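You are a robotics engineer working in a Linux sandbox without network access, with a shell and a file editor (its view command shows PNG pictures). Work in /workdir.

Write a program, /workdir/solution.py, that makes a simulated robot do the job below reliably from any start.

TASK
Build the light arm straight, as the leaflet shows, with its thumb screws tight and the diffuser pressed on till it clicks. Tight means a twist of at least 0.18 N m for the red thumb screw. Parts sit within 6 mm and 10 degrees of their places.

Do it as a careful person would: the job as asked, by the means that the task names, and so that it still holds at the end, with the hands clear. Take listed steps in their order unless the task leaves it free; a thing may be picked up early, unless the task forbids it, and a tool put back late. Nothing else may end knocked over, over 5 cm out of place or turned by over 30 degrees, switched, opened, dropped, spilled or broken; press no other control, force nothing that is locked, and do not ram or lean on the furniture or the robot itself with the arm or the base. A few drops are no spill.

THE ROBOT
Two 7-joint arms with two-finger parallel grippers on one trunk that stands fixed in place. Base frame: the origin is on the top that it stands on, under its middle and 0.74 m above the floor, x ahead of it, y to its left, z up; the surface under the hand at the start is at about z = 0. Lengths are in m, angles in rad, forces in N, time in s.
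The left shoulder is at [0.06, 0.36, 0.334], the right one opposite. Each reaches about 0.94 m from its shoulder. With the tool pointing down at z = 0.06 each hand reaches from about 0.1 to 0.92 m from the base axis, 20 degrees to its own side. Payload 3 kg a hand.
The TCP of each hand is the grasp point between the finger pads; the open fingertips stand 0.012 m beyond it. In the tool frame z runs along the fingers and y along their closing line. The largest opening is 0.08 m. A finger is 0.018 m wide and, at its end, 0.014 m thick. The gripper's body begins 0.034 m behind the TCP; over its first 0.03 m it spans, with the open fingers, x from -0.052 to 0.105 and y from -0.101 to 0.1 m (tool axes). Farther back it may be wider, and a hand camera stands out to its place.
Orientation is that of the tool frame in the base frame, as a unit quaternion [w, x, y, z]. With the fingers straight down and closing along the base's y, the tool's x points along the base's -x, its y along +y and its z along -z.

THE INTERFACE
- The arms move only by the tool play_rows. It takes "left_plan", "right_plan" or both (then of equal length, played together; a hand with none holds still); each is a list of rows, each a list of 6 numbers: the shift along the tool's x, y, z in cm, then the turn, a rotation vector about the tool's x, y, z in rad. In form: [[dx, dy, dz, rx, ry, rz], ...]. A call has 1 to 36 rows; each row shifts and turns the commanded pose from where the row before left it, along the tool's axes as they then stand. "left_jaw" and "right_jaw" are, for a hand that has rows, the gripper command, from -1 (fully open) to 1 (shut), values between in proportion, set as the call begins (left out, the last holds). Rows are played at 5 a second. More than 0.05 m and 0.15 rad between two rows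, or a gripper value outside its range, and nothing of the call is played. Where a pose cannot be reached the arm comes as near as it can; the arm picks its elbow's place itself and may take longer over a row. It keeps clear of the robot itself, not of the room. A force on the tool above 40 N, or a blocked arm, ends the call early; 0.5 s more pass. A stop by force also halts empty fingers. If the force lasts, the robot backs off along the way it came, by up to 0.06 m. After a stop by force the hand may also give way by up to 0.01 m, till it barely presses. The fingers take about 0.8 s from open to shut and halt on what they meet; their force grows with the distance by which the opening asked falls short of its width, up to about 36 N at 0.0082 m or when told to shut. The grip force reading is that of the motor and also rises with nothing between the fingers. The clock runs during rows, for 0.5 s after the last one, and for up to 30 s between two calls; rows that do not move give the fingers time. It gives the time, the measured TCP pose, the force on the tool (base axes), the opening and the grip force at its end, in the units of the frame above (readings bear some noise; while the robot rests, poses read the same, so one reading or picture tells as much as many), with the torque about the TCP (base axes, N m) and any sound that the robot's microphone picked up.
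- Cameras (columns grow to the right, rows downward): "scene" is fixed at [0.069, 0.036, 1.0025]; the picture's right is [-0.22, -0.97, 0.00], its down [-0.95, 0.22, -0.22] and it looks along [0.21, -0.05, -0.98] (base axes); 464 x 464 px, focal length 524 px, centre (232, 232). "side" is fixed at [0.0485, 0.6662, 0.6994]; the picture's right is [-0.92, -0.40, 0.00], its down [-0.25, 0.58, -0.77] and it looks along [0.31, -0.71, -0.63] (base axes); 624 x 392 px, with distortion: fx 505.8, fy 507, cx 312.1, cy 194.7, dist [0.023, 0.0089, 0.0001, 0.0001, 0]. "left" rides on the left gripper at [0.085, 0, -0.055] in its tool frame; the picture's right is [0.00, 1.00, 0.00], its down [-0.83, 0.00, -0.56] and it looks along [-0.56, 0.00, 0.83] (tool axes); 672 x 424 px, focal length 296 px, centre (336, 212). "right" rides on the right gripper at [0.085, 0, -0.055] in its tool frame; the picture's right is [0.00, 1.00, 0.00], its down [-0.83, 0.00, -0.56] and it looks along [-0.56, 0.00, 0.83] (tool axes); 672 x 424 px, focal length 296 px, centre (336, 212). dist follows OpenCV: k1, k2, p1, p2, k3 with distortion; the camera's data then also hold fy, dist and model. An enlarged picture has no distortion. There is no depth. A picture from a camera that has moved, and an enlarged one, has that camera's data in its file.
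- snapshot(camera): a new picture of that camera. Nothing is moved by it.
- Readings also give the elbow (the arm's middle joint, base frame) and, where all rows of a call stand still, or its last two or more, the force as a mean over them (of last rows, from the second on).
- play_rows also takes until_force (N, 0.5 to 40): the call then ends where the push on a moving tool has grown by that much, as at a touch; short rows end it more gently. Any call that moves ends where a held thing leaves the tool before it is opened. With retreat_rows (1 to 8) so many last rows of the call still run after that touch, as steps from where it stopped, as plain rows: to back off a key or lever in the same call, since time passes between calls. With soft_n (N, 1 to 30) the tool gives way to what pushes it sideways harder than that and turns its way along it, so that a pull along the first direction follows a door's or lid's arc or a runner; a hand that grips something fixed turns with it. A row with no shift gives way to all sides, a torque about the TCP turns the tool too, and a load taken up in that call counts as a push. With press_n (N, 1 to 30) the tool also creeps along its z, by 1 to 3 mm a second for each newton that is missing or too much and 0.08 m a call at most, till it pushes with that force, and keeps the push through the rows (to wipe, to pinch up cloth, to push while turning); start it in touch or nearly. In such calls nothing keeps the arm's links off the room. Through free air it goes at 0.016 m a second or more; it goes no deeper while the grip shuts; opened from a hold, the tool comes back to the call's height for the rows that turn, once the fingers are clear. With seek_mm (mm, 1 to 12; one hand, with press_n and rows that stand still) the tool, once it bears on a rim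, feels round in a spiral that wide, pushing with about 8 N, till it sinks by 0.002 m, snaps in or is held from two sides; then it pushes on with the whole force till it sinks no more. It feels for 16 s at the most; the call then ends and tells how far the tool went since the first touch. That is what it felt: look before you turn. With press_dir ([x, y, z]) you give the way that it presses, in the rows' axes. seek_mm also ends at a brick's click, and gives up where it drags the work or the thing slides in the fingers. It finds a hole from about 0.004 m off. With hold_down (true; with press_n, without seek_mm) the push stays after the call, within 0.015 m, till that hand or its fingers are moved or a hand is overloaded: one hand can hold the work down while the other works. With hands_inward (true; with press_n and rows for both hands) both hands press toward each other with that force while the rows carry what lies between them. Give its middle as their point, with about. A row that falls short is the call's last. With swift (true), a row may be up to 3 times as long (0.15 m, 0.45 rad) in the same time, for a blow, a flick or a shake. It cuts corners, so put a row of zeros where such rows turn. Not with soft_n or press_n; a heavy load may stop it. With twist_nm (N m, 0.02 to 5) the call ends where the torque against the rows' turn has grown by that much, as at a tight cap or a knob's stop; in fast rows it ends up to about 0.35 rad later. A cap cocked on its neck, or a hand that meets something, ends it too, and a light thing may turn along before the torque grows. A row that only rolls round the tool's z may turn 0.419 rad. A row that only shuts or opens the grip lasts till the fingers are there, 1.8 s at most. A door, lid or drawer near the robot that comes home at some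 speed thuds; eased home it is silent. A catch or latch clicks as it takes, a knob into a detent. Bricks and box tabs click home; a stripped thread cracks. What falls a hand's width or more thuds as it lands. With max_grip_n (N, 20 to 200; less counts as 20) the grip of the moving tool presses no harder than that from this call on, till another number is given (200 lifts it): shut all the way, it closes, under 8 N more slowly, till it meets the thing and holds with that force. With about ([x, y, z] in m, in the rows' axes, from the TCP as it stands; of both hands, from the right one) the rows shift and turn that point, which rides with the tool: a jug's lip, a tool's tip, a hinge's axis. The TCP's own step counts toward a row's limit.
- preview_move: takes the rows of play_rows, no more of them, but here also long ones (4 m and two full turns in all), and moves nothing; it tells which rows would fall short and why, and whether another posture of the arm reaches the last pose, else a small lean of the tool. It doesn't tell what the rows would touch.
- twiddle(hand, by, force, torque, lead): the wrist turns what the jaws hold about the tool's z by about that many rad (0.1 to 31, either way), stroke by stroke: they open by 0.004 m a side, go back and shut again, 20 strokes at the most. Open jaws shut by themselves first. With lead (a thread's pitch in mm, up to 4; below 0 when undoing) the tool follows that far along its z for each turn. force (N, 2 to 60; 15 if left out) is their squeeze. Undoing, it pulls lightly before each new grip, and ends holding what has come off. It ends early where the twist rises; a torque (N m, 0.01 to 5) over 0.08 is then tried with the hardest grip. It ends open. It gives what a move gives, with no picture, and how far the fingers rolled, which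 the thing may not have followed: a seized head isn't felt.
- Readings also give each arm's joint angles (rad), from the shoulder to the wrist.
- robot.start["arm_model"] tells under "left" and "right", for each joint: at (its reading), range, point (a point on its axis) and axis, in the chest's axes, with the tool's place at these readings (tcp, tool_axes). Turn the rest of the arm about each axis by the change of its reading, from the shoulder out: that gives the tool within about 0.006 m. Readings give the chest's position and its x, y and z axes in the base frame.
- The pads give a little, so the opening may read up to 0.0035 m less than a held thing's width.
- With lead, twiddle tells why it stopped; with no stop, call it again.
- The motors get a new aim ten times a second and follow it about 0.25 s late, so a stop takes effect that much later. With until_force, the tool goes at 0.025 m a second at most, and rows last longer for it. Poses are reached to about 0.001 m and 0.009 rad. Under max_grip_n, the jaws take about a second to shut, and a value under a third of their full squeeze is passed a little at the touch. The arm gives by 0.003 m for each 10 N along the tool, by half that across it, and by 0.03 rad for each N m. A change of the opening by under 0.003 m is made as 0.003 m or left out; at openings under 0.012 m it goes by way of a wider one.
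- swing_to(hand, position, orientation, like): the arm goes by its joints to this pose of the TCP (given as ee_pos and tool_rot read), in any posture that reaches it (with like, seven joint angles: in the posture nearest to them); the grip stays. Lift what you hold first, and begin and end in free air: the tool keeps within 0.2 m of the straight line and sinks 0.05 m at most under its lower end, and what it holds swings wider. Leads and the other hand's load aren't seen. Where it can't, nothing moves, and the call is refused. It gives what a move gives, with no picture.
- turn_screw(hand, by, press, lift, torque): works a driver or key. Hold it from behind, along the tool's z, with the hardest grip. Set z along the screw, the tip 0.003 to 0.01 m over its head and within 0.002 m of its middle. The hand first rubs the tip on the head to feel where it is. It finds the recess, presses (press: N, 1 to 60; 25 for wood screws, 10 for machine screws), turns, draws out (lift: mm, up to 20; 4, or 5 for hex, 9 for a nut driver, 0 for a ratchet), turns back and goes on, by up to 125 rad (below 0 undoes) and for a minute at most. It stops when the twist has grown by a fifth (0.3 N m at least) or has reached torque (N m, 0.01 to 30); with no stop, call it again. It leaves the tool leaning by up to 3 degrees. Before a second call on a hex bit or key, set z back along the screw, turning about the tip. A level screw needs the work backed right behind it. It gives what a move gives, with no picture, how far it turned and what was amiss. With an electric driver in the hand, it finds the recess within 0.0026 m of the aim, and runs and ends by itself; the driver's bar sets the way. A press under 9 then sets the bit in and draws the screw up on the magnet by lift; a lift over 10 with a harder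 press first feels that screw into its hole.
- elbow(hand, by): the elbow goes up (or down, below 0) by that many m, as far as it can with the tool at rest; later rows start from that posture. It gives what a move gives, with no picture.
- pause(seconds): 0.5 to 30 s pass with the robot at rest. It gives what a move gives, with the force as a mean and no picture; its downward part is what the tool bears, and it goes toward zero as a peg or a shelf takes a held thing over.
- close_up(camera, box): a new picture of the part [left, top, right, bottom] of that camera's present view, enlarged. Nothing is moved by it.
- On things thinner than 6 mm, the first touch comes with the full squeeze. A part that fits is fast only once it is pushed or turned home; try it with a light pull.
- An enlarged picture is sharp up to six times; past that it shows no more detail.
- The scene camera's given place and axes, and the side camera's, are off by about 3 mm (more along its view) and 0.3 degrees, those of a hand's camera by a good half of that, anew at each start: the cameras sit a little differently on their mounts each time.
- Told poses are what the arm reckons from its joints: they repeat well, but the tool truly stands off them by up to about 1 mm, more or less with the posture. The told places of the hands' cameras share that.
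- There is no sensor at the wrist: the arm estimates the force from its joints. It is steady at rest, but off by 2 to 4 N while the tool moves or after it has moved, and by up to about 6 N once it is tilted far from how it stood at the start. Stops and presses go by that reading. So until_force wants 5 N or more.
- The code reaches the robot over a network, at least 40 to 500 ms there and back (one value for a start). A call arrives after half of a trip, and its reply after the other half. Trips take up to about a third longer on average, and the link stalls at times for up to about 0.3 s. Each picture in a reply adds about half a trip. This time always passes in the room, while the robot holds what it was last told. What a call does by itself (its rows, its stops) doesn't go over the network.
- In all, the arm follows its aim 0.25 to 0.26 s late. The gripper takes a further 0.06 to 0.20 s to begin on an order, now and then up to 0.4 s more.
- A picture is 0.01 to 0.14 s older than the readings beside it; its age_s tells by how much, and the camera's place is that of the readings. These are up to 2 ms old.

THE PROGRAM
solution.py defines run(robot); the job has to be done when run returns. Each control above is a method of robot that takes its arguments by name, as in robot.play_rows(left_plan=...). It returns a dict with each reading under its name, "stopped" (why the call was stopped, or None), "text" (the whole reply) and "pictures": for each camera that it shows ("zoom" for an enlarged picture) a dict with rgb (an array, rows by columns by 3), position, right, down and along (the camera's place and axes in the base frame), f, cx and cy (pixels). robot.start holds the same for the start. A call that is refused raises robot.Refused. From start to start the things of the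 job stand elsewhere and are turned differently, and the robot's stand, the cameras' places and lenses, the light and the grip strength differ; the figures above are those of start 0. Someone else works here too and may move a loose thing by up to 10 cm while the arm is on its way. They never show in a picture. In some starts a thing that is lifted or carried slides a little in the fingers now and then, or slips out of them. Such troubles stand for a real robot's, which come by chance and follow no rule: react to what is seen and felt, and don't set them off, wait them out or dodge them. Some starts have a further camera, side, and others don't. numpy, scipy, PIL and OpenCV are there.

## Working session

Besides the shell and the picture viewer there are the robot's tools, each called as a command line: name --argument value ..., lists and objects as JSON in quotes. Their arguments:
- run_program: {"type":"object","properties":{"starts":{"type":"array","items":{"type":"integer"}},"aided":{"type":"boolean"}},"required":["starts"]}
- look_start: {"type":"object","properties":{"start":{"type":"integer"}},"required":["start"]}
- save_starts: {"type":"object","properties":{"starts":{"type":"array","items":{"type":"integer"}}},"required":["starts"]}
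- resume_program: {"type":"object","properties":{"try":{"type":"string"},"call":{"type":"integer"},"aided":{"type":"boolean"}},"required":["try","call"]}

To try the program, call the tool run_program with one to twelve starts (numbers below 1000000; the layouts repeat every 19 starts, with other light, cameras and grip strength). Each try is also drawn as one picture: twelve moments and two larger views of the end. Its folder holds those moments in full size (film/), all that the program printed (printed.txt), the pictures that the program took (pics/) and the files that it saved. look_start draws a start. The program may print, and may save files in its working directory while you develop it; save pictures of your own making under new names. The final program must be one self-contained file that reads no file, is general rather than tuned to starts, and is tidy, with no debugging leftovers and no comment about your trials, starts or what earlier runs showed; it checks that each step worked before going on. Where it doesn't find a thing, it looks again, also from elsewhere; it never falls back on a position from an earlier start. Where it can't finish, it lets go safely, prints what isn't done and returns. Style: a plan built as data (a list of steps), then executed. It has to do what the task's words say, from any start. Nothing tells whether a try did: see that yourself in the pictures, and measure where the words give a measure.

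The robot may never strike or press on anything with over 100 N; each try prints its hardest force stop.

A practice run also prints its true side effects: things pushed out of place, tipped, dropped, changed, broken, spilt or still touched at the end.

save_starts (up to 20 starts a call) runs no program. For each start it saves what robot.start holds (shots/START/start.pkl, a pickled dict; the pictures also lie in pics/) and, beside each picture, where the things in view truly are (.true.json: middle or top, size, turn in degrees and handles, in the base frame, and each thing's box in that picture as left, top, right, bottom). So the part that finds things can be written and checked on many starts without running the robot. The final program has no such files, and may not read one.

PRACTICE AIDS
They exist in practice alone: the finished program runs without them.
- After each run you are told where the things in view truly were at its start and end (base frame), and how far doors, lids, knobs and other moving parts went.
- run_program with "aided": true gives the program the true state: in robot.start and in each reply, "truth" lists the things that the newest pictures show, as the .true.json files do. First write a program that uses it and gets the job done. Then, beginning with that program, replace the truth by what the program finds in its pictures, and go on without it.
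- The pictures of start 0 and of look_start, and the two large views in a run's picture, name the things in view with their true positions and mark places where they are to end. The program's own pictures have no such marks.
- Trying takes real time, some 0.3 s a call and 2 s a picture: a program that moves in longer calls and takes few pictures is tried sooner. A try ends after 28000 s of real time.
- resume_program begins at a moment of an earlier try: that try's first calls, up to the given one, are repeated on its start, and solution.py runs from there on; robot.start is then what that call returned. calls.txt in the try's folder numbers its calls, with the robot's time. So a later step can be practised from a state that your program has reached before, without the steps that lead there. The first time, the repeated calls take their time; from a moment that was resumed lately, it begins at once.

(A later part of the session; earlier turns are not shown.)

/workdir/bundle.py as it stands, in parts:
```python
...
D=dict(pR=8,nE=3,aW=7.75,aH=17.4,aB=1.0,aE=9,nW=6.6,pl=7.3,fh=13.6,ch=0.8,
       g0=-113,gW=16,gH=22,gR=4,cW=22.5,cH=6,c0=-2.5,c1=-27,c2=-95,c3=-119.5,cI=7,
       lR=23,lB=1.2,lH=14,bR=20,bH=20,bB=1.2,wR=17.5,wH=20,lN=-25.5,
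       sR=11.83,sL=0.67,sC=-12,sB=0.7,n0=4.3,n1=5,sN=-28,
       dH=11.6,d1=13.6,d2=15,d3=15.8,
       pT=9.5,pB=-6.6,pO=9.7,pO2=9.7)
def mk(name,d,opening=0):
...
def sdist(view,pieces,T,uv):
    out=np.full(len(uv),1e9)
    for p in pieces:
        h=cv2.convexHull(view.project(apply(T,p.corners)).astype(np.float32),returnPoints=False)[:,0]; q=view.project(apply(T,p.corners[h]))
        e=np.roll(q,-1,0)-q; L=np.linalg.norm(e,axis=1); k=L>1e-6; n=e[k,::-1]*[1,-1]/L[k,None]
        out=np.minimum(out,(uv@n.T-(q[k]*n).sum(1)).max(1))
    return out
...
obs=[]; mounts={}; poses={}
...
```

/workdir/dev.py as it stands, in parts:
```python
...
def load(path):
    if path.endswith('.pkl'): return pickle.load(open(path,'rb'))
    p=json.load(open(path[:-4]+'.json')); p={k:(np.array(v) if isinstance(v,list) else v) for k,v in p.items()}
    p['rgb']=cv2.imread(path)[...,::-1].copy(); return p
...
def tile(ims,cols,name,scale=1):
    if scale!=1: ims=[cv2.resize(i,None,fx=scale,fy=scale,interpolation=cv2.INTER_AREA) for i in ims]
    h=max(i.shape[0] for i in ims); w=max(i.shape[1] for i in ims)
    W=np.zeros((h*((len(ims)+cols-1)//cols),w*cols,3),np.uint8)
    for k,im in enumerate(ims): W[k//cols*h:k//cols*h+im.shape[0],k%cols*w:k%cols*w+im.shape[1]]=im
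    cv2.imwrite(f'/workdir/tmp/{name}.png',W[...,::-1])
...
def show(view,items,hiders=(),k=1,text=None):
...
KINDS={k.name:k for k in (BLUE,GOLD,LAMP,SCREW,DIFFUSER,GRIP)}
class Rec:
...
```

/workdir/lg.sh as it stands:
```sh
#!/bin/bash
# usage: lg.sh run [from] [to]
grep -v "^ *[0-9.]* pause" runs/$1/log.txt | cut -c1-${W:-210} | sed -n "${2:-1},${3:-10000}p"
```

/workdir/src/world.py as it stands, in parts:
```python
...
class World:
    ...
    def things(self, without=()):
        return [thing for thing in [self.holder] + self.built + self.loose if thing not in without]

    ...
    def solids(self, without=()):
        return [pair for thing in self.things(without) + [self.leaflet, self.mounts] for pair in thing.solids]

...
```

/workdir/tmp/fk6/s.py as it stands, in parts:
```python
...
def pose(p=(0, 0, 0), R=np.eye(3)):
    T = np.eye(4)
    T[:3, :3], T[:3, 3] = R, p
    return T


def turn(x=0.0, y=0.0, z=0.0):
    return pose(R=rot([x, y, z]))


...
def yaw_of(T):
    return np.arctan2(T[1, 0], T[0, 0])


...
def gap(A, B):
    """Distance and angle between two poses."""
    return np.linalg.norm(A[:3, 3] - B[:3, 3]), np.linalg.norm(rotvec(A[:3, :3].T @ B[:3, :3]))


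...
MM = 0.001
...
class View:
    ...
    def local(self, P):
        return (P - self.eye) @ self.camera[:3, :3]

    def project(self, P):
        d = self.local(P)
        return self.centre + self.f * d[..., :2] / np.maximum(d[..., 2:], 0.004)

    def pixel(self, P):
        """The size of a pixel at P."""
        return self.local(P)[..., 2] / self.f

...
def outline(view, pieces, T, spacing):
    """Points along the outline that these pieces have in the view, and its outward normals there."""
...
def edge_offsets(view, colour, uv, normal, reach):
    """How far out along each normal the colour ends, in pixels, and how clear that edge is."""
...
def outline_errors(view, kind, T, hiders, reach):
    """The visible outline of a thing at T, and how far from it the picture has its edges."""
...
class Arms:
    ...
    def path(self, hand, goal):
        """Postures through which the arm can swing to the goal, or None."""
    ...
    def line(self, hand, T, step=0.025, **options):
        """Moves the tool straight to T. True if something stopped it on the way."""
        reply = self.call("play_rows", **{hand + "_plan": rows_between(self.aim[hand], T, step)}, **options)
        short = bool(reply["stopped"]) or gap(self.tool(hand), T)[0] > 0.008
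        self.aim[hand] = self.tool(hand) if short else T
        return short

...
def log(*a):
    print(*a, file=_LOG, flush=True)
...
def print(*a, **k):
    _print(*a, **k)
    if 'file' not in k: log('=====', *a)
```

View /workdir/runs/012_start0/film.png

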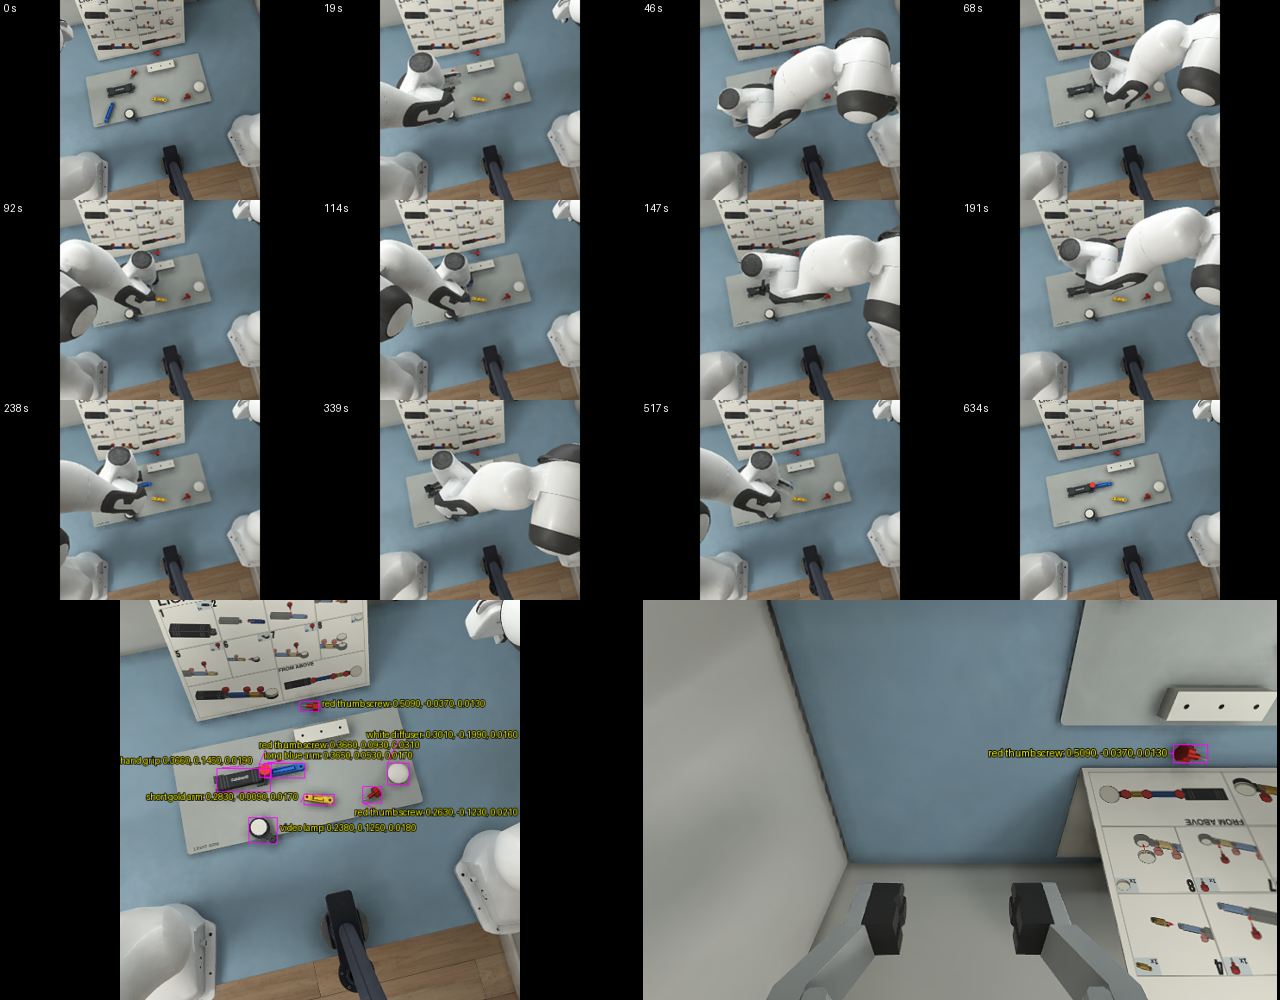

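```bash
cd /workdir && W=260 ./lg.sh 012_start0 215 285
```

```text
  view 39 left f 910
REFIT True long blue arm share 0.92 (1) [364.79  53.96   9.31] yaw -89.97 up [-0.005 -0.003  1.   ] moved [-0.   -0.31  0.07] 0.0deg [0.1s cpu]
   250.8 play_rows left {'left_plan': 1} -> [364.8  96.6  78.8] F[-0.7, 1.6, 1.3] w 0.0239 gf 36  (1.2s)
   251.8 play_rows left {'left_plan': 1} -> [364.6  95.6  79.7] F[-0.7, 1.6, 1.3] w 0.0239 gf 36  (1.0s)
   252.8 play_rows left {'left_plan': 1} -> [364.6  95.6  78.3] F[-1.0, 1.7, 1.1] w 0.0239 gf 36  (1.1s)
   254.9 play_rows left {'left_plan': 5, 'until_force': 7} -> [365.   96.4  62.7] F[-0.1, 1.3, 2.4] w 0.0239 gf 36  (3.1s)
         >> stopped in row 5 (left hand): the force on the tool changed by as much as was asked; the commanded pose now lies on the row's line, as far along as the tool got
         stopped: stopped in row 5 (left hand): the force on the tool changed by as much as was asked; the commanded pose now lies on the row's line, as far along as the tool got
   256.3 play_rows left {'left_plan': 1, 'left_jaw': 0.039999999999999925} -> [364.9  96.4  62.6] F[0.0, 0.8, 2.0] w 0.0380 gf 0  (2.1s)
   258.1 play_rows left {'left_plan': 5} -> [364.6  96.4 114.7] F[0.4, 1.4, 0.0] w 0.0380 gf 0  (1.2s)
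===== Done: stand the first thumb screw in its joint
   260.4 swing_to left {} -> [419.5 390.4 330. ] F[0.5, 0.3, -0.2] w 0.0380 gf 0 q[-0.06 -0.58 -0.02  2.64 -0.01  1.09 -0.08] (1.6s)
   263.0 swing_to right {} -> [364.6  94.3 115.1] F[0.4, -2.2, 1.2] w 0.0229 gf 0 q[ 0.7   0.36  0.27  2.23 -0.18  0.57  0.06] (2.0s)
   264.5 play_rows right {'right_plan': 1, 'right_jaw': 0.04000000000000015, 'max_grip_n': 200} -> [364.8  94.  115.2] F[0.2, -2.2, 1.2] w 0.0389 gf 0  (0.8s)
  view 40 right f 630
REFIT True long blue arm share 0.58 (1) [363.29  53.28   8.37] yaw -90.90 up [-0.005 -0.003  1.   ] moved [-1.49 -0.69 -0.95] 0.9deg [0.1s cpu]
  view 41 right f 1164
REFIT True red thumb screw share 0.88 (1) [362.54  90.39  61.26] yaw 29.74 up [0.029 0.017 0.999] moved [-2.05 -3.4   1.57] 1.7deg [0.2s cpu]
   271.1 play_rows right {'right_plan': 3, 'until_force': 10} -> [364.1  93.4  62.3] F[0.6, -2.8, 0.7] w 0.0389 gf 0  (2.1s)
   272.1 play_rows right {'right_plan': 1} -> [364.2  93.3  61.2] F[0.6, -0.7, 0.8] w 0.0389 gf 0  (0.6s)
   273.1 play_rows right {'right_plan': 1} -> [364.3  93.3  62.2] F[-0.1, -1.5, -0.3] w 0.0389 gf 0  (0.6s)
   274.1 play_rows right {'right_plan': 1} -> [363.5  92.6  62. ] F[0.9, 0.0, 0.4] w 0.0389 gf 0  (0.6s)
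   339.3 twiddle right {'by': 20, 'torque': 0.27, 'lead': 0.8} -> [363.2  92.8  60.7] F[2.4, -1.7, -1.0] w 0.0383 gf 0  (94.2s)
         >> fingers rolled: 18.151
         >> strokes: 7
   400.7 twiddle right {'by': 20, 'torque': 0.27, 'lead': 0.8} -> [364.   92.1  58.7] F[0.6, -2.2, -0.2] w 0.0383 gf 0  (94.0s)
         >> fingers rolled: 15.708
         >> strokes: 6
   446.1 twiddle right {'by': 20, 'torque': 0.27, 'lead': 0.8} -> [364.5  92.4  58.3] F[2.0, -1.4, 2.1] w 0.0380 gf 0  (77.5s)
         >> fingers rolled: 4.084
         >> strokes: 5
         >> stopped: the twist at the wrist rose to the torque asked for
         stopped: the twist at the wrist rose to the torque asked for
   447.9 play_rows right {'right_plan': 5} -> [365.2  92.  114.8] F[1.8, -0.3, -2.3] w 0.0380 gf 0  (1.8s)
  view 42 right f 561
REFIT True long blue arm share 0.87 (1) [364.18  53.11   7.65] yaw -90.95 up [-0.004 -0.001  1.   ] moved [ 0.86 -0.17 -0.72] 0.2deg [0.1s cpu]
  view 43 right f 1197
REFIT True red thumb screw share 0.76 (1) [364.12  90.24  56.73] yaw 1.87 up [-0.002  0.003  1.   ] moved [ 0.1  -2.89  2.66] 1.9deg [0.2s cpu]
===== Trying to tighten the first thumb screw: the red thumb screw is not down on the joint
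   453.9 swing_to right {} -> [365.   93.4 115.4] F[0.8, -0.9, -1.4] w 0.0380 gf 0 q[ 0.75  0.35  0.22  2.24 -0.13  0.56  0.55] (2.0s)
   455.1 play_rows right {'right_plan': 1, 'right_jaw': 0.04000000000000015, 'max_grip_n': 200} -> [365.1  93.4 115.4] F[0.9, -0.9, -1.4] w 0.0380 gf 0  (0.8s)
  view 44 right f 952
REFIT True long blue arm share 0.93 (1) [364.46  52.84   7.67] yaw -90.63 up [-0.005 -0.002  1.   ] moved [ 0.29 -0.27  0.02] 0.3deg [0.1s cpu]
  view 45 right f 1186
REFIT True red thumb screw share 0.85 (1) [362.43  91.29  56.97] yaw 1.75 up [0.029 0.017 0.999] moved [-1.    1.39  0.25] 2.0deg [0.2s cpu]
   461.8 play_rows right {'right_plan': 3, 'until_force': 10} -> [365.1  92.4  57.4] F[2.6, -0.5, -0.7] w 0.0380 gf 0  (2.5s)
   462.8 play_rows right {'right_plan': 1} -> [364.5  93.3  57.6] F[1.6, -1.8, -1.5] w 0.0380 gf 0  (0.7s)
   463.8 play_rows right {'right_plan': 1} -> [364.6  93.   57.7] F[1.0, -1.4, -2.1] w 0.0380 gf 0  (0.8s)
   465.0 play_rows right {'right_plan': 1} -> [366.   92.   56.8] F[0.3, -3.1, 0.5] w 0.0380 gf 0  (0.9s)
   480.7 twiddle right {'by': 20, 'torque': 0.27, 'lead': 0.8} -> [365.8  92.   56.9] F[0.4, 0.6, -1.1] w 0.0383 gf 0  (39.3s)
         >> fingers rolled: 0.681
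         >> strokes: 2
         >> stopped: the twist at the wrist rose to the torque asked for
         stopped: the twist at the wrist rose to the torque asked for
   482.5 play_rows right {'right_plan': 5} -> [365.8  92.2 114.9] F[1.1, -1.0, -1.6] w 0.0383 gf 0  (1.5s)
  view 46 right f 1158
REFIT True long blue arm share 0.95 (1) [364.22  52.41   8.03] yaw -90.58 up [-0.004 -0.003  1.   ] moved [-0.23 -0.43  0.36] 0.1deg [0.1s cpu]
  view 47 right f 1208
REFIT True red thumb screw share 0.84 (1) [362.72  93.03  56.32] yaw 43.42 up [-0.004 -0.001  1.   ] moved [-2.26  0.19  2.97] 43.4deg [0.2s cpu]
===== Trying to tighten the first thumb screw: the red thumb screw is not down on the joint
   489.1 swing_to right {} -> [ 419.7 -380.5  330.1] F[1.5, -0.2, 0.5] w 0.0383 gf 0 q[ 0.02 -0.59 -0.08  2.64 -0.04  1.09 -0.02] (2.6s)
   491.1 swing_to left {} -> [364.7  92.1 114.7] F[0.1, 1.9, 1.4] w 0.0380 gf 0 q[ 0.51  0.04  0.21  2.71 -0.03  0.39  0.74] (1.4s)
   492.4 play_rows left {'left_plan': 1, 'left_jaw': 0.04000000000000015, 'max_grip_n': 200} -> [365.   92.5 114.9] F[0.0, 1.9, 1.4] w 0.0380 gf 0  (0.5s)
  view 48 left f 1056
REFIT True long blue arm share 0.96 (1) [364.71  52.71   8.45] yaw -90.37 up [-0.005 -0.005  1.   ] moved [0.51 0.29 0.42] 0.2deg [0.1s cpu]
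  view 49 left f 1186
REFIT True red thumb screw share 0.79 (1) [362.8   92.61  57.23] yaw 88.63 up [ 0.001 -0.025  1.   ] moved [ 0.7  -0.33  0.91] 45.2deg [0.2s cpu]
   499.1 play_rows left {'left_plan': 3, 'until_force': 10} -> [364.8  92.4  57.8] F[-0.1, 1.4, 2.1] w 0.0380 gf 0  (2.3s)
   500.1 play_rows left {'left_plan': 1} -> [364.6  92.5  57.9] F[-0.1, 1.4, 2.0] w 0.0380 gf 0  (0.7s)
   501.1 play_rows left {'left_plan': 1} -> [365.6  92.2  57.7] F[-0.3, 1.4, 1.8] w 0.0380 gf 0  (0.7s)
   502.1 play_rows left {'left_plan': 1} -> [364.6  93.6  57.7] F[0.0, 1.9, 2.1] w 0.0380 gf 0  (0.7s)
```

```bash
cd /workdir && cat > sv.py <<'E'
import sys; exec(open('/workdir/dev.py').read())
run=sys.argv[1]; ims=[]
for n in map(int,sys.argv[2:]):
    r=Rec(run,n); fp=f'/workdir/runs/{run}/f{n:03d}.pkl'
    if os.path.exists(fp):
        f=pickle.load(open(fp,'rb')); K=KINDS[f['kind']]
        own=min([t for t in r.world.things() if t.kind is K],key=lambda t:gap(t.T,f['T'])[0],default=None)
        ims.append(show(r.view,[(K,f['T'])],r.world.solids([own])+r.arms.solids(r.name),text='%d %s %.2f'%(n,r.name,f['share'])))
    else: ims.append(show(r.view,[],text='%d %s'%(n,r.name)))
tile(ims,int(os.environ.get('C',2)),'sv',float(os.environ.get('S',1)))
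E
python3 sv.py 012_start0 23 24 27 28
```

```text
(no output)
```

View /workdir/tmp/sv.png

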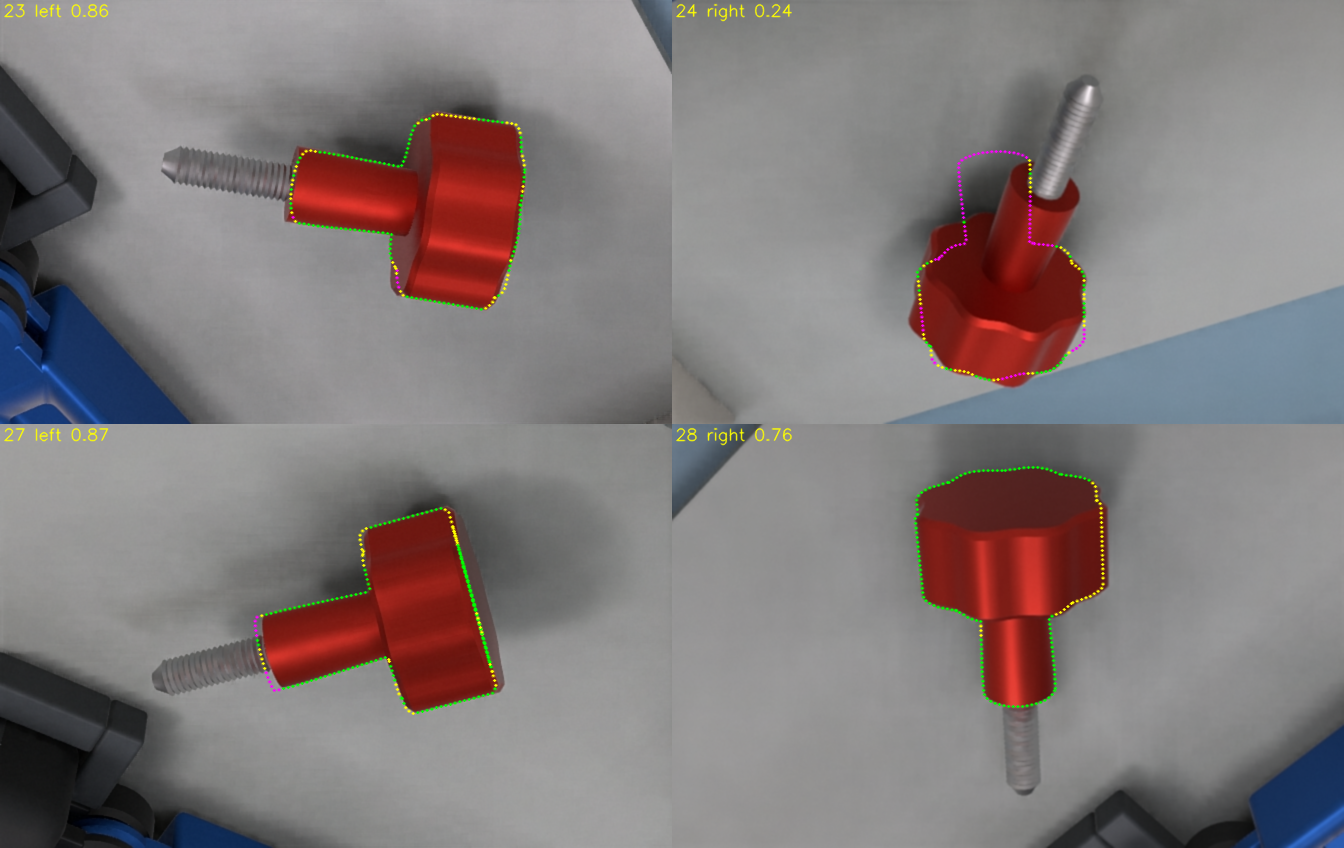

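```bash
cd /workdir && python3 sv.py 012_start0 41 43 47 49 33 31
```

```text
(no output)
```

View /workdir/tmp/sv.png

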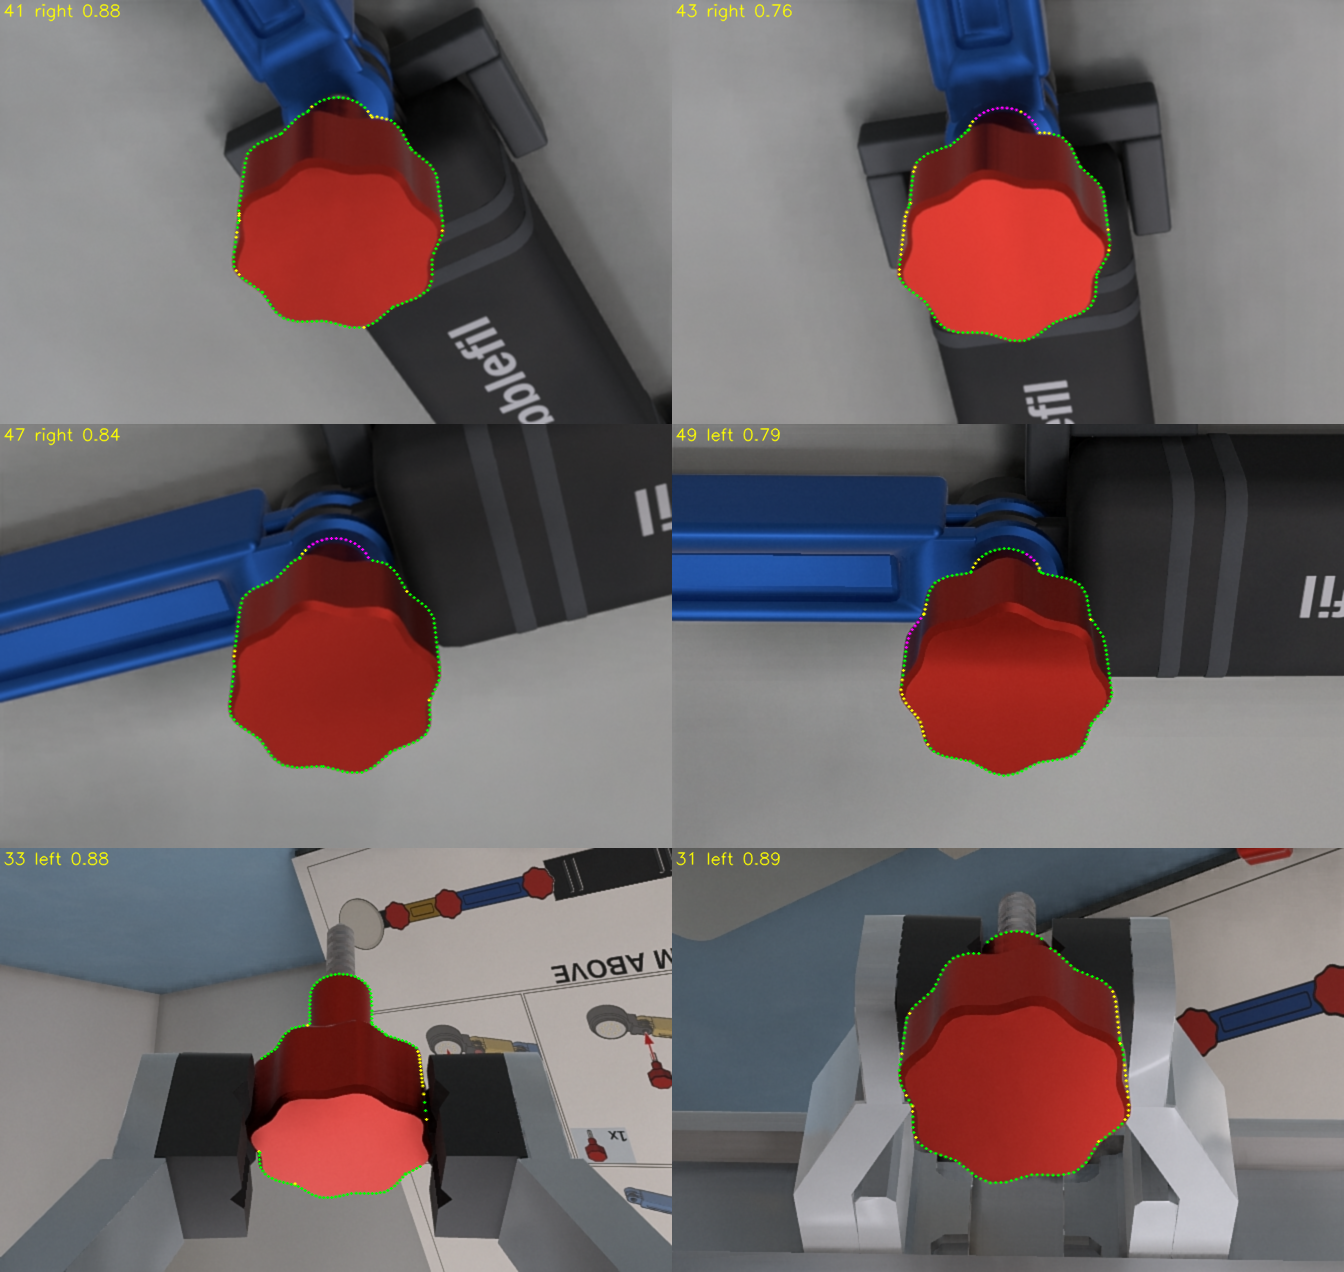

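```bash
cd /workdir && cat bundle.py; ls tmp/*.py; grep -n "REFIT.*screw\|view" runs/012_start0/log.txt | sed -n '/view 41/,$p' | cut -c1-170
```

```text
exec(open('dev.py').read())
N=frame([0.085,0,-0.055],[-0.5625,0,0.8268],[0,1,0])
D=dict(pR=8,nE=3,aW=7.75,aH=17.4,aB=1.0,aE=9,nW=6.6,pl=7.3,fh=13.6,ch=0.8,
       g0=-113,gW=16,gH=22,gR=4,cW=22.5,cH=6,c0=-2.5,c1=-27,c2=-95,c3=-119.5,cI=7,
       lR=23,lB=1.2,lH=14,bR=20,bH=20,bB=1.2,wR=17.5,wH=20,lN=-25.5,
       sR=11.83,sL=0.67,sC=-12,sB=0.7,n0=4.3,n1=5,sN=-28,
       dH=11.6,d1=13.6,d2=15,d3=15.8,
       pT=9.5,pB=-6.6,pO=9.7,pO2=9.7)
def mk(name,d,opening=0):
    def pr(x,toward,levels): return [p for z0,z1 in levels for p in (disc(d['pR'],z0,z1,d['ch'],x),block((x+d['nE']*toward,x+9.5*toward),(-d['nW'],d['nW']),(z0,z1),0.4))]
    PL=((d['pl'],10.3),(13.9,d['aH'])); FL=((0,7.0),(10.6,d['fh']))
    if name in('blue','gold'):
        h=40 if name=='blue' else 26
        return Kind(name,{name:[block((d['aE']-h,h-d['aE']),(-d['aW'],d['aW']),(0,d['aH']),d['aB'])]+pr(-h,1,PL)+pr(h,-1,FL)})
    if name=='grip':
        C=[p for s in (1,-1) for p in (block((d['c1'],-8),(16.5*s,d['cW']*s),(0,d['cH']),0.6),block((-8.5,d['c0']),(d['cI']*s,d['cW']*s),(0,d['cH']),0.6),block((-114,d['c2']),(16.5*s,d['cW']*s),(0,d['cH']),0.6),block((d['c3'],-113.5),(d['cI']*s,d['cW']*s),(0,d['cH']),0.6))]
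        return Kind(name,{'dark':[block((d['g0'],-9),(-d['gW'],d['gW']),(0,d['gH']),d['gR'])]+pr(0,-1,FL)+C})
    if name=='lamp':
        return Kind(name,{'dark':[lathe([(d['lR']-d['lB'],0),(d['lR'],d['lB']),(d['lR'],d['lH'])]),lathe([(d['bR'],14),(d['bR'],d['bH']-d['bB']),(d['bR']-d['bB'],d['bH'])]),block((-28,-20),(-8,8),(0,14),0.5),block((-31,d['lN']),(-8,8),(0,d['aH']),1.0)]+pr(-40,1,PL),'white':[lathe([(d['wR'],d['wH']-0.1),(d['wR'],d['wH']+0.1)])]})
    if name=='screw':
        return Kind(name,{'red':[lathe([(d['n0'],d['sC']),(d['n1'],d['sN'])],sides=24)]+[Solid([[(d['sR']+d['sL']*np.cos(8*a)-b)*np.cos(a)*s*MM,(d['sR']+d['sL']*np.cos(8*a)-b)*np.sin(a)*s*MM,z*MM] for s in (1,-1) for a in k*np.pi/4+np.linspace(-1,1,7)*np.pi/8 for b,z in ((d['sB'],0),(0,-d['sB']),(0,d['sC']+d['sB']),(d['sB'],d['sC']))]) for k in range(4)]})
    if name=='diff': return Kind(name,{'white':[lathe([(24,0),(24,d['dH']),(20,d['d1']),(14,d['d2']),(7,d['d3']),(0.1,16)])]})
    if name=='pads':
        y=opening/MM/2; covers=[];dark=[]
        for s in (1,-1):
            covers+=[block((-11,11),(s*(y-2),s*(y+2)),(-8,13)),block((-10,10),(s*(y+7.5),s*(y+16)),(-14,-6))]
            dark.append(Solid([[x*MM,s*(y+side)*MM,z*MM] for side in (0,d['pO'] if s>0 else d['pO2']) for x,z in ((8.8,d['pB']),(8.8,d['pT']),(6,d['pT']+2),(-8.8,9.5),(-8.8,d['pB']))]))
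        return Kind(name,{None:covers,'dark':dark})
USE=dict(blue='pR aW aH aB aE nW pl fh ch',gold='pR aW aH aB aE nW pl fh ch',grip='g0 gW gH gR cW cH c0 c1 c2 c3 cI fh ch',lamp='lR lB lH bR bH bB wR wH lN aH pl ch nW',screw='sR sL sC sB n0 n1 sN',diff='dH d1 d2 d3',pads='pT pB pO pO2')
def sdist(view,pieces,T,uv):
    out=np.full(len(uv),1e9)
    for p in pieces:
        h=cv2.convexHull(view.project(apply(T,p.corners)).astype(np.float32),returnPoints=False)[:,0]; q=view.project(apply(T,p.corners[h]))
        e=np.roll(q,-1,0)-q; L=np.linalg.norm(e,axis=1); k=L>1e-6; n=e[k,::-1]*[1,-1]/L[k,None]
        out=np.minimum(out,(uv@n.T-(q[k]*n).sum(1)).max(1))
    return out
short={'long blue arm':'blue','short gold arm':'gold','video lamp':'lamp','red thumb screw':'screw','white diffuser':'diff'}
obs=[]; mounts={}; poses={}
for s in (0,1,6,11):
    run=f'011_start{s}'; L=open(f'runs/{run}/log.txt').read().split('\n'); cur=None; 
    for l in L:
        if l.startswith('{'): cur=eval(l)
        if "'right_jaw': -0.625" in l: break
        if not l.startswith('  view'): continue
        n=int(l.split()[1]); r=Rec(run,n)
        if r.name=='scene' or n in (6,9): continue
        key=(s,r.name)
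        if n<10:
            o=r.arms.opening(r.name)
            if key not in mounts:
                T,q=fit(View(r.pic,N,r.d['grey']),mk('pads',D,o),np.eye(4),reach=4*MM,tilt=(0.001,)*3); mounts[key]=inv(T)@N
            obs.append(dict(r=r,key=key,name='pads',o=o,tool=np.eye(4),pk=None,n=n)); continue
        name='grip' if cur is None else short[cur['name']]
        pk=(s,r.name,name,None if cur is None else tuple(cur['centre']))
        v=View(r.pic,r.tool@mounts[key],r.d['grey']); hid=hand_solids(r.tool,0.08)[:4]
        if pk not in poses:
            if name=='grip': T=fit(v,GRIP,r.world.built[0].T,hid,12*MM,(0.02,0.02,0.002),(0.01,0.01,0.1))[0]; T=fit(v,GRIP,T,hid,5*MM,(0.02,0.02,0.002),(0.01,0.01,0.1))[0]
            else:
                K=KINDS[cur['name']]; w=r.world; sc,T=w.identify(v,w.maps(v,hid),K,v.project(np.array(cur['centre'])),hid); print(pk,'%.2f'%sc,desc(T),cur['yaw'],cur['tilt'])
            if name=='screw': T=max((fit(v,mk('screw',D),T@turn(z=a),hid,2*MM) for a in np.arange(4)*np.pi/16),key=lambda p:p[1])[0]
            if name=='diff': T=DIFFUSER.lying(UP,0,np.array([*cur['centre'][:2],0.008]))
            poses[pk]=T
        obs.append(dict(r=r,key=key,name=name,o=0,tool=r.tool,pk=pk,n=n))
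dk=list(D); D0=dict(D); mkeys=list(mounts); pkeys=list(poses)
nd=len(dk); NP=nd+6*(len(mkeys)+len(pkeys)+len(obs)); nu=np.zeros((len(obs),6))
def step(T,c,x): return pose(c+x[:3],rot(x[3:]))@pose(-c)@T
for it in range(9):
    H=np.zeros((NP,NP)); g=np.zeros(NP); stats={}
    cache={}
    for oi,o in enumerate(obs):
        ck=(o['name'],o['o'])
        if ck not in cache: cache[ck]=(mk(o['name'],D,o['o']),{k:mk(o['name'],{**D,k:D[k]+0.05},o['o']) for k in USE[o['name']].split()})
        K,KD=cache[ck]; tool=step(o['tool'],o['tool'][:3,3],nu[oi]); v=View(o['r'].pic,tool@mounts[o['key']],o['r'].d['grey'])
        T=poses[o['pk']] if o['pk'] else np.eye(4); hid=hand_solids(tool,0.08)[:4] if o['pk'] else []
        ben=[]
        for col,pieces in K.layers.items():
            if col:
                P,nrm=outline(v,pieces,T,3); k=~(hidden(v,P,hid,1*MM)|hidden(v,P,ben,-0.2*MM)); P,nrm=P[k],nrm[k]
                px=v.pixel(P); reach=[14,10,7,5,4,3,3,3,3][it]
                off,st=edge_offsets(v,col,v.project(P),nrm,reach); e=off*px
                d=v.local(P); way=np.column_stack([nrm,-(nrm*d[:,:2]).sum(1)/d[:,2]])@v.camera[:3,:3].T
                J=np.zeros((len(P),NP)); uv=v.project(P); s0=sdist(v,pieces,T,uv)
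                for k2,K2 in KD.items(): J[:,dk.index(k2)]=-(sdist(v,K2.layers[col],T,uv)-s0)*px/0.05
                rel=np.column_stack([way,np.cross(P-tool[:3,3],way)])
                i=nd+6*mkeys.index(o['key']); J[:,i:i+3]=-rel[:,:3]@tool[:3,:3]; J[:,i+3:i+6]=-rel[:,3:]@tool[:3,:3]
                if o['pk']:
                    i=nd+6*(len(mkeys)+pkeys.index(o['pk'])); J[:,i:i+6]=np.column_stack([way,np.cross(P-T[:3,3],way)])
                    i=nd+6*(len(mkeys)+len(pkeys)+oi); J[:,i:i+6]=-rel
                sc=reach/3*px; wt=np.clip(st,0,0.6)/(1+(e/sc)**2)**2*60/len(P)/(0.08*MM)**2
                nz=np.flatnonzero(np.abs(J).sum(0)); Jn=J[:,nz]; H[np.ix_(nz,nz)]+=Jn.T@(wt[:,None]*Jn); g[nz]+=Jn.T@(wt*e)
                stats.setdefault(o['name'],[]).append(np.median(np.abs(e[st>0.15]))*1000)
            ben+=[(p,T) for p in pieces]
    pri=np.zeros(NP); off=np.zeros(NP)
    pri[:nd]=1/0.7**2; off[:nd]=[D[k]-D0[k] for k in dk]
    for j,k in enumerate(mkeys):
        i=nd+6*j; M=mounts[k]@inv(N); pri[i:i+6]=1/np.array([0.003]*3+[0.004]*3)**2; off[i:i+6]=[*M[:3,3],*rotvec(M[:3,:3])]
    for j,k in enumerate(pkeys):
        i=nd+6*(len(mkeys)+j); T=poses[k]; flat=k[2]!='screw' and T[2,2]>0.997
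        pri[i:i+6]=1/np.array([0.05,0.05,0.001 if flat and abs(T[2,3]-0.008)<0.004 else 0.05]+[0.003 if flat else 1]*2+[1])**2
        if flat: off[i+2]=T[2,3]-0.008 if abs(T[2,3]-0.008)<0.004 else 0; off[i+3:i+6]=np.cross(UP,T[:3,2])
    i=nd+6*(len(mkeys)+len(pkeys)); pri[i:]=np.tile(1/np.array([0.00015]*3+[0.001]*3)**2,len(obs)); off[i:]=nu.ravel()
    x=np.linalg.solve(H+np.diag(pri),g-pri*off)
    for j,k in enumerate(dk): D[k]+=x[j]
    for j,k in enumerate(mkeys): mounts[k]=step(mounts[k],np.zeros(3),x[nd+6*j:nd+6*j+6])
    for j,k in enumerate(pkeys): i=nd+6*(len(mkeys)+j); poses[k]=step(poses[k],poses[k][:3,3],x[i:i+6])
    nu+=x[nd+6*(len(mkeys)+len(pkeys)):].reshape(-1,6)
    print(it,{k:round(float(np.mean(v)),3) for k,v in stats.items()},'nu',np.round(nu.std(0)*1000,2),flush=True)
C=np.sqrt(np.diag(np.linalg.inv(H+np.diag(pri))))
print(' '.join('%s %.2f(%.2f)±%.2f'%(k,D[k],D0[k],C[j]) for j,k in enumerate(dk)))
for k in mkeys: M=mounts[k]@inv(N); print(k,np.round(M[:3,3]*1000,2),np.round(rotvec(M[:3,:3])*1000,1))
for k in pkeys: print(k,desc(poses[k]))
pickle.dump((D,mounts,poses,nu),open('tmp/bundle.pkl','wb'))

ims={}
for oi,o in enumerate(obs):
    K=mk(o['name'],D,o['o']); tool=step(o['tool'],o['tool'][:3,3],nu[oi]); v=View(o['r'].pic,tool@mounts[o['key']],o['r'].d['grey']); T=poses[o['pk']] if o['pk'] else np.eye(4)
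    im=o['r'].pic['rgb'].copy()
    P,n,off,st=outline_errors(v,K,T,hand_solids(tool,0.08)[:4] if o['pk'] else [],4); uv=v.project(P); e=off*v.pixel(P)*1000
    for p,nn,x in zip(uv,n,e): cv2.line(im,tuple(np.round(p*16).astype(int)),tuple(np.round((p+nn*x*50)*16).astype(int)),(0,255,0) if x>0 else (255,0,255),1,cv2.LINE_AA,4)
    ims.setdefault(o['name'],[]).append(im)
tile(ims['blue'][:3]+ims['gold'][:3]+ims['screw'][:6]+ims['diff'][:3],3,'a',0.9)
tmp/a.py
tmp/lay.py
272:  view 41 right f 1164
273:REFIT True red thumb screw share 0.88 (1) [362.54  90.39  61.26] yaw 29.74 up [0.029 0.017 0.999] moved [-2.05 -3.4   1.57] 1.7deg [0.2s cpu]
291:  view 42 right f 561
294:  view 43 right f 1197
295:REFIT True red thumb screw share 0.76 (1) [364.12  90.24  56.73] yaw 1.87 up [-0.002  0.003  1.   ] moved [ 0.1  -2.89  2.66] 1.9deg [0.2s cpu]
300:  view 44 right f 952
303:  view 45 right f 1186
304:REFIT True red thumb screw share 0.85 (1) [362.43  91.29  56.97] yaw 1.75 up [0.029 0.017 0.999] moved [-1.    1.39  0.25] 2.0deg [0.2s cpu]
316:  view 46 right f 1158
319:  view 47 right f 1208
320:REFIT True red thumb screw share 0.84 (1) [362.72  93.03  56.32] yaw 43.42 up [-0.004 -0.001  1.   ] moved [-2.26  0.19  2.97] 43.4deg [0.2s cpu]
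326:  view 48 left f 1056
329:  view 49 left f 1186
330:REFIT True red thumb screw share 0.79 (1) [362.8   92.61  57.23] yaw 88.63 up [ 0.001 -0.025  1.   ] moved [ 0.7  -0.33  0.91] 45.2deg [0.2s cpu]
342:  view 50 left f 1164
345:  view 51 left f 1208
346:REFIT True red thumb screw share 0.79 (1) [363.71  94.48  57.02] yaw 41.73 up [0.    0.001 1.   ] moved [-1.36  1.89  2.89] 41.7deg [0.1s cpu]
352:  view 52 left f 635
355:  view 53 left f 1207
356:REFIT True red thumb screw share 0.86 (1) [363.97  90.15  57.12] yaw 42.08 up [0.023 0.011 1.   ] moved [ 0.51 -3.82  0.1 ] 1.5deg [0.1s cpu]
368:  view 54 left f 706
371:  view 55 left f 1208
372:REFIT True red thumb screw share 0.76 (1) [363.75  90.94  56.62] yaw -4.46 up [-0.001  0.001  1.   ] moved [-1.19 -1.61  2.21] 4.5deg [0.1s cpu]
378:  view 56 right f 1047
381:  view 57 right f 1172
382:REFIT True red thumb screw share 0.79 (1) [362.03  92.84  56.59] yaw -4.06 up [0.017 0.018 1.   ] moved [-1.28  2.24 -0.02] 1.5deg [0.1s cpu]
394:  view 58 right f 1112
397:  view 59 right f 1197
398:REFIT True red thumb screw share 0.81 (1) [362.9   94.09  56.4 ] yaw -5.83 up [0.001 0.005 1.   ] moved [-1.36  1.38  2.6 ] 5.8deg [0.1s cpu]
404:  view 60 left f 958
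407:  view 61 left f 1197
408:REFIT True red thumb screw share 0.80 (1) [363.11  91.36  57.24] yaw -5.52 up [0.02  0.019 1.   ] moved [ 0.66 -2.45  0.85] 1.4deg [0.2s cpu]
420:  view 62 left f 1047
423:  view 63 left f 1208
424:REFIT True red thumb screw share 0.75 (1) [363.03  92.6   57.27] yaw 38.79 up [-0.     0.004  1.   ] moved [-2.14 -0.12  2.94] 38.8deg [0.1s cpu]
```

```bash
cd /workdir && cat > b2.py <<'E'
exec(open('dev.py').read())
import re
exec(open('bundle.py').read().split("short={")[0].split("N=frame")[1].split("\n",1)[1])
keys='sR sL sC sB n0 n1 sN'.split()
for run in sys.argv[1:]:
    L=open(f'runs/{run}/log.txt').read().split('\n'); obs=[]; tight=False; n=0
    for l in L:
        if 'rose to the torque' in l: tight=True
        if l.startswith('  view'): n=int(l.split()[1])
        if tight and l.startswith('REFIT True red'): obs.append([Rec(run,n),pickle.load(open(f'runs/{run}/f{n:03d}.pkl','rb'))['T']])
    d=dict(D); p=np.mean([T[:3,3] for _,T in obs],0); p[2]=0.054
    spin=[yaw_of(T) for _,T in obs]; nu=np.zeros((len(obs),2))
    for it in range(8):
        K=mk('screw',d); KD={k:mk('screw',{**d,k:d[k]+0.05}) for k in keys}; NP=len(keys)+3+3*len(obs); H=np.zeros((NP,NP)); g=np.zeros(NP); med=[]
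        for i,(r,_) in enumerate(obs):
            v=r.view; T=pose(p+[*nu[i],0])@turn(z=spin[i]); pieces=K.layers['red']; P,nrm=outline(v,pieces,T,3); px=v.pixel(P); reach=[14,10,7,5,4,3,3,3][it]
            off,st=edge_offsets(v,'red',v.project(P),nrm,reach); e=off*px; dd=v.local(P); way=np.column_stack([nrm,-(nrm*dd[:,:2]).sum(1)/dd[:,2]])@v.camera[:3,:3].T
            J=np.zeros((len(P),NP)); uv=v.project(P); s0=sdist(v,pieces,T,uv)
            for j,k in enumerate(keys): J[:,j]=-(sdist(v,KD[k].layers['red'],T,uv)-s0)*px/0.05
            m=len(keys); J[:,m:m+3]=way; J[:,m+3+3*i:m+5+3*i]=way[:,:2]; J[:,m+5+3*i]=np.cross(P-T[:3,3],way)[:,2]
            wt=np.clip(st,0,0.6)/(1+(e/(reach/3*px))**2)**2*60/len(P)/(0.08*MM)**2; H+=J.T@(wt[:,None]*J); g+=J.T@(wt*e); med.append(np.median(np.abs(e[st>0.15]))*1000)
        pri=np.concatenate([np.full(len(keys),1/0.7**2),[1,1,1],np.tile([1/0.0005**2]*2+[1],len(obs))]); off=np.concatenate([[d[k]-D[k] for k in keys],[0,0,0],np.column_stack([nu,np.zeros(len(obs))]).ravel()])
        x=np.linalg.solve(H+np.diag(pri),g-pri*off)
        for j,k in enumerate(keys): d[k]+=x[j]
        p=p+x[m:m+3]; y=x[m+3:].reshape(-1,3); nu+=y[:,:2]; spin=spin+y[:,2]
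    print(run,len(obs),np.round(p*1000,2),{k:round(d[k],2) for k in keys},'med %.3f'%np.mean(med),'nu',np.round(nu.std(0)*1000,2))
    ims=[]
    for i,(r,_) in enumerate(obs[:6]):
        v=r.view; T=pose(p+[*nu[i],0])@turn(z=spin[i]); im=r.pic['rgb'].copy(); P,n,off,st=outline_errors(v,K,T,[],4); uv=v.project(P); e=off*v.pixel(P)*1000
        for q,nn,x in zip(uv,n,e): cv2.line(im,tuple(np.round(q*16).astype(int)),tuple(np.round((q+nn*x*100)*16).astype(int)),(0,255,0) if x>0 else (255,0,255),1,cv2.LINE_AA,4)
        ims.append(im[:,150:-150])
    tile(ims,3,'a')
E
python3 b2.py 012_start1 012_start15 012_start0; python3 - <<'E'
import json,glob
for t in json.load(open(glob.glob('/workdir/shots/15/pics/*scene.true.json')[0]))['things']: print(t['name'],t['size'],t['centre'])
E
```

```text
012_start1 11 [364.52  91.71  53.17] {'sR': np.float64(12.33), 'sL': np.float64(0.67), 'sC': np.float64(-11.53), 'sB': np.float64(0.46), 'n0': np.float64(4.3), 'n1': np.float64(4.42), 'sN': np.float64(-28.74)} med 0.035 nu [0.31 0.44]
012_start15 11 [364.16 142.43  53.06] {'sR': np.float64(12.35), 'sL': np.float64(0.68), 'sC': np.float64(-11.17), 'sB': np.float64(0.32), 'n0': np.float64(4.3), 'n1': np.float64(4.07), 'sN': np.float64(-29.1)} med 0.033 nu [0.12 0.19]
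012_start0 11 [365.1   92.67  52.91] {'sR': np.float64(12.31), 'sL': np.float64(0.67), 'sC': np.float64(-11.05), 'sB': np.float64(0.25), 'n0': np.float64(4.3), 'n1': np.float64(4.58), 'sN': np.float64(-28.19)} med 0.048 nu [0.5  0.14]
long blue arm [0.096, 0.016, 0.018] [0.245, -0.031, 0.017]
short gold arm [0.068, 0.016, 0.018] [0.354, 0.034, 0.017]
video lamp [0.071, 0.046, 0.02] [0.357, -0.057, 0.018]
red thumb screw [0.025, 0.025, 0.045] [0.433, 0.044, 0.036]
red thumb screw [0.025, 0.025, 0.045] [0.408, 0.1, 0.021]
red thumb screw [0.025, 0.025, 0.045] [0.419, -0.189, 0.013]
white diffuser [0.048, 0.048, 0.016] [0.262, 0.102, 0.016]
light arm leaflet [0.42, 0.193, 0.265] [0.59, 0.029, 0.133]
screw holder [0.124, 0.036, 0.022] [0.433, 0.0, 0.019]
light arm board [0.54, 0.24, 0.015] [0.345, 0.08, 0.008]
hand grip [0.121, 0.032, 0.022] [0.365, 0.196, 0.019]
```

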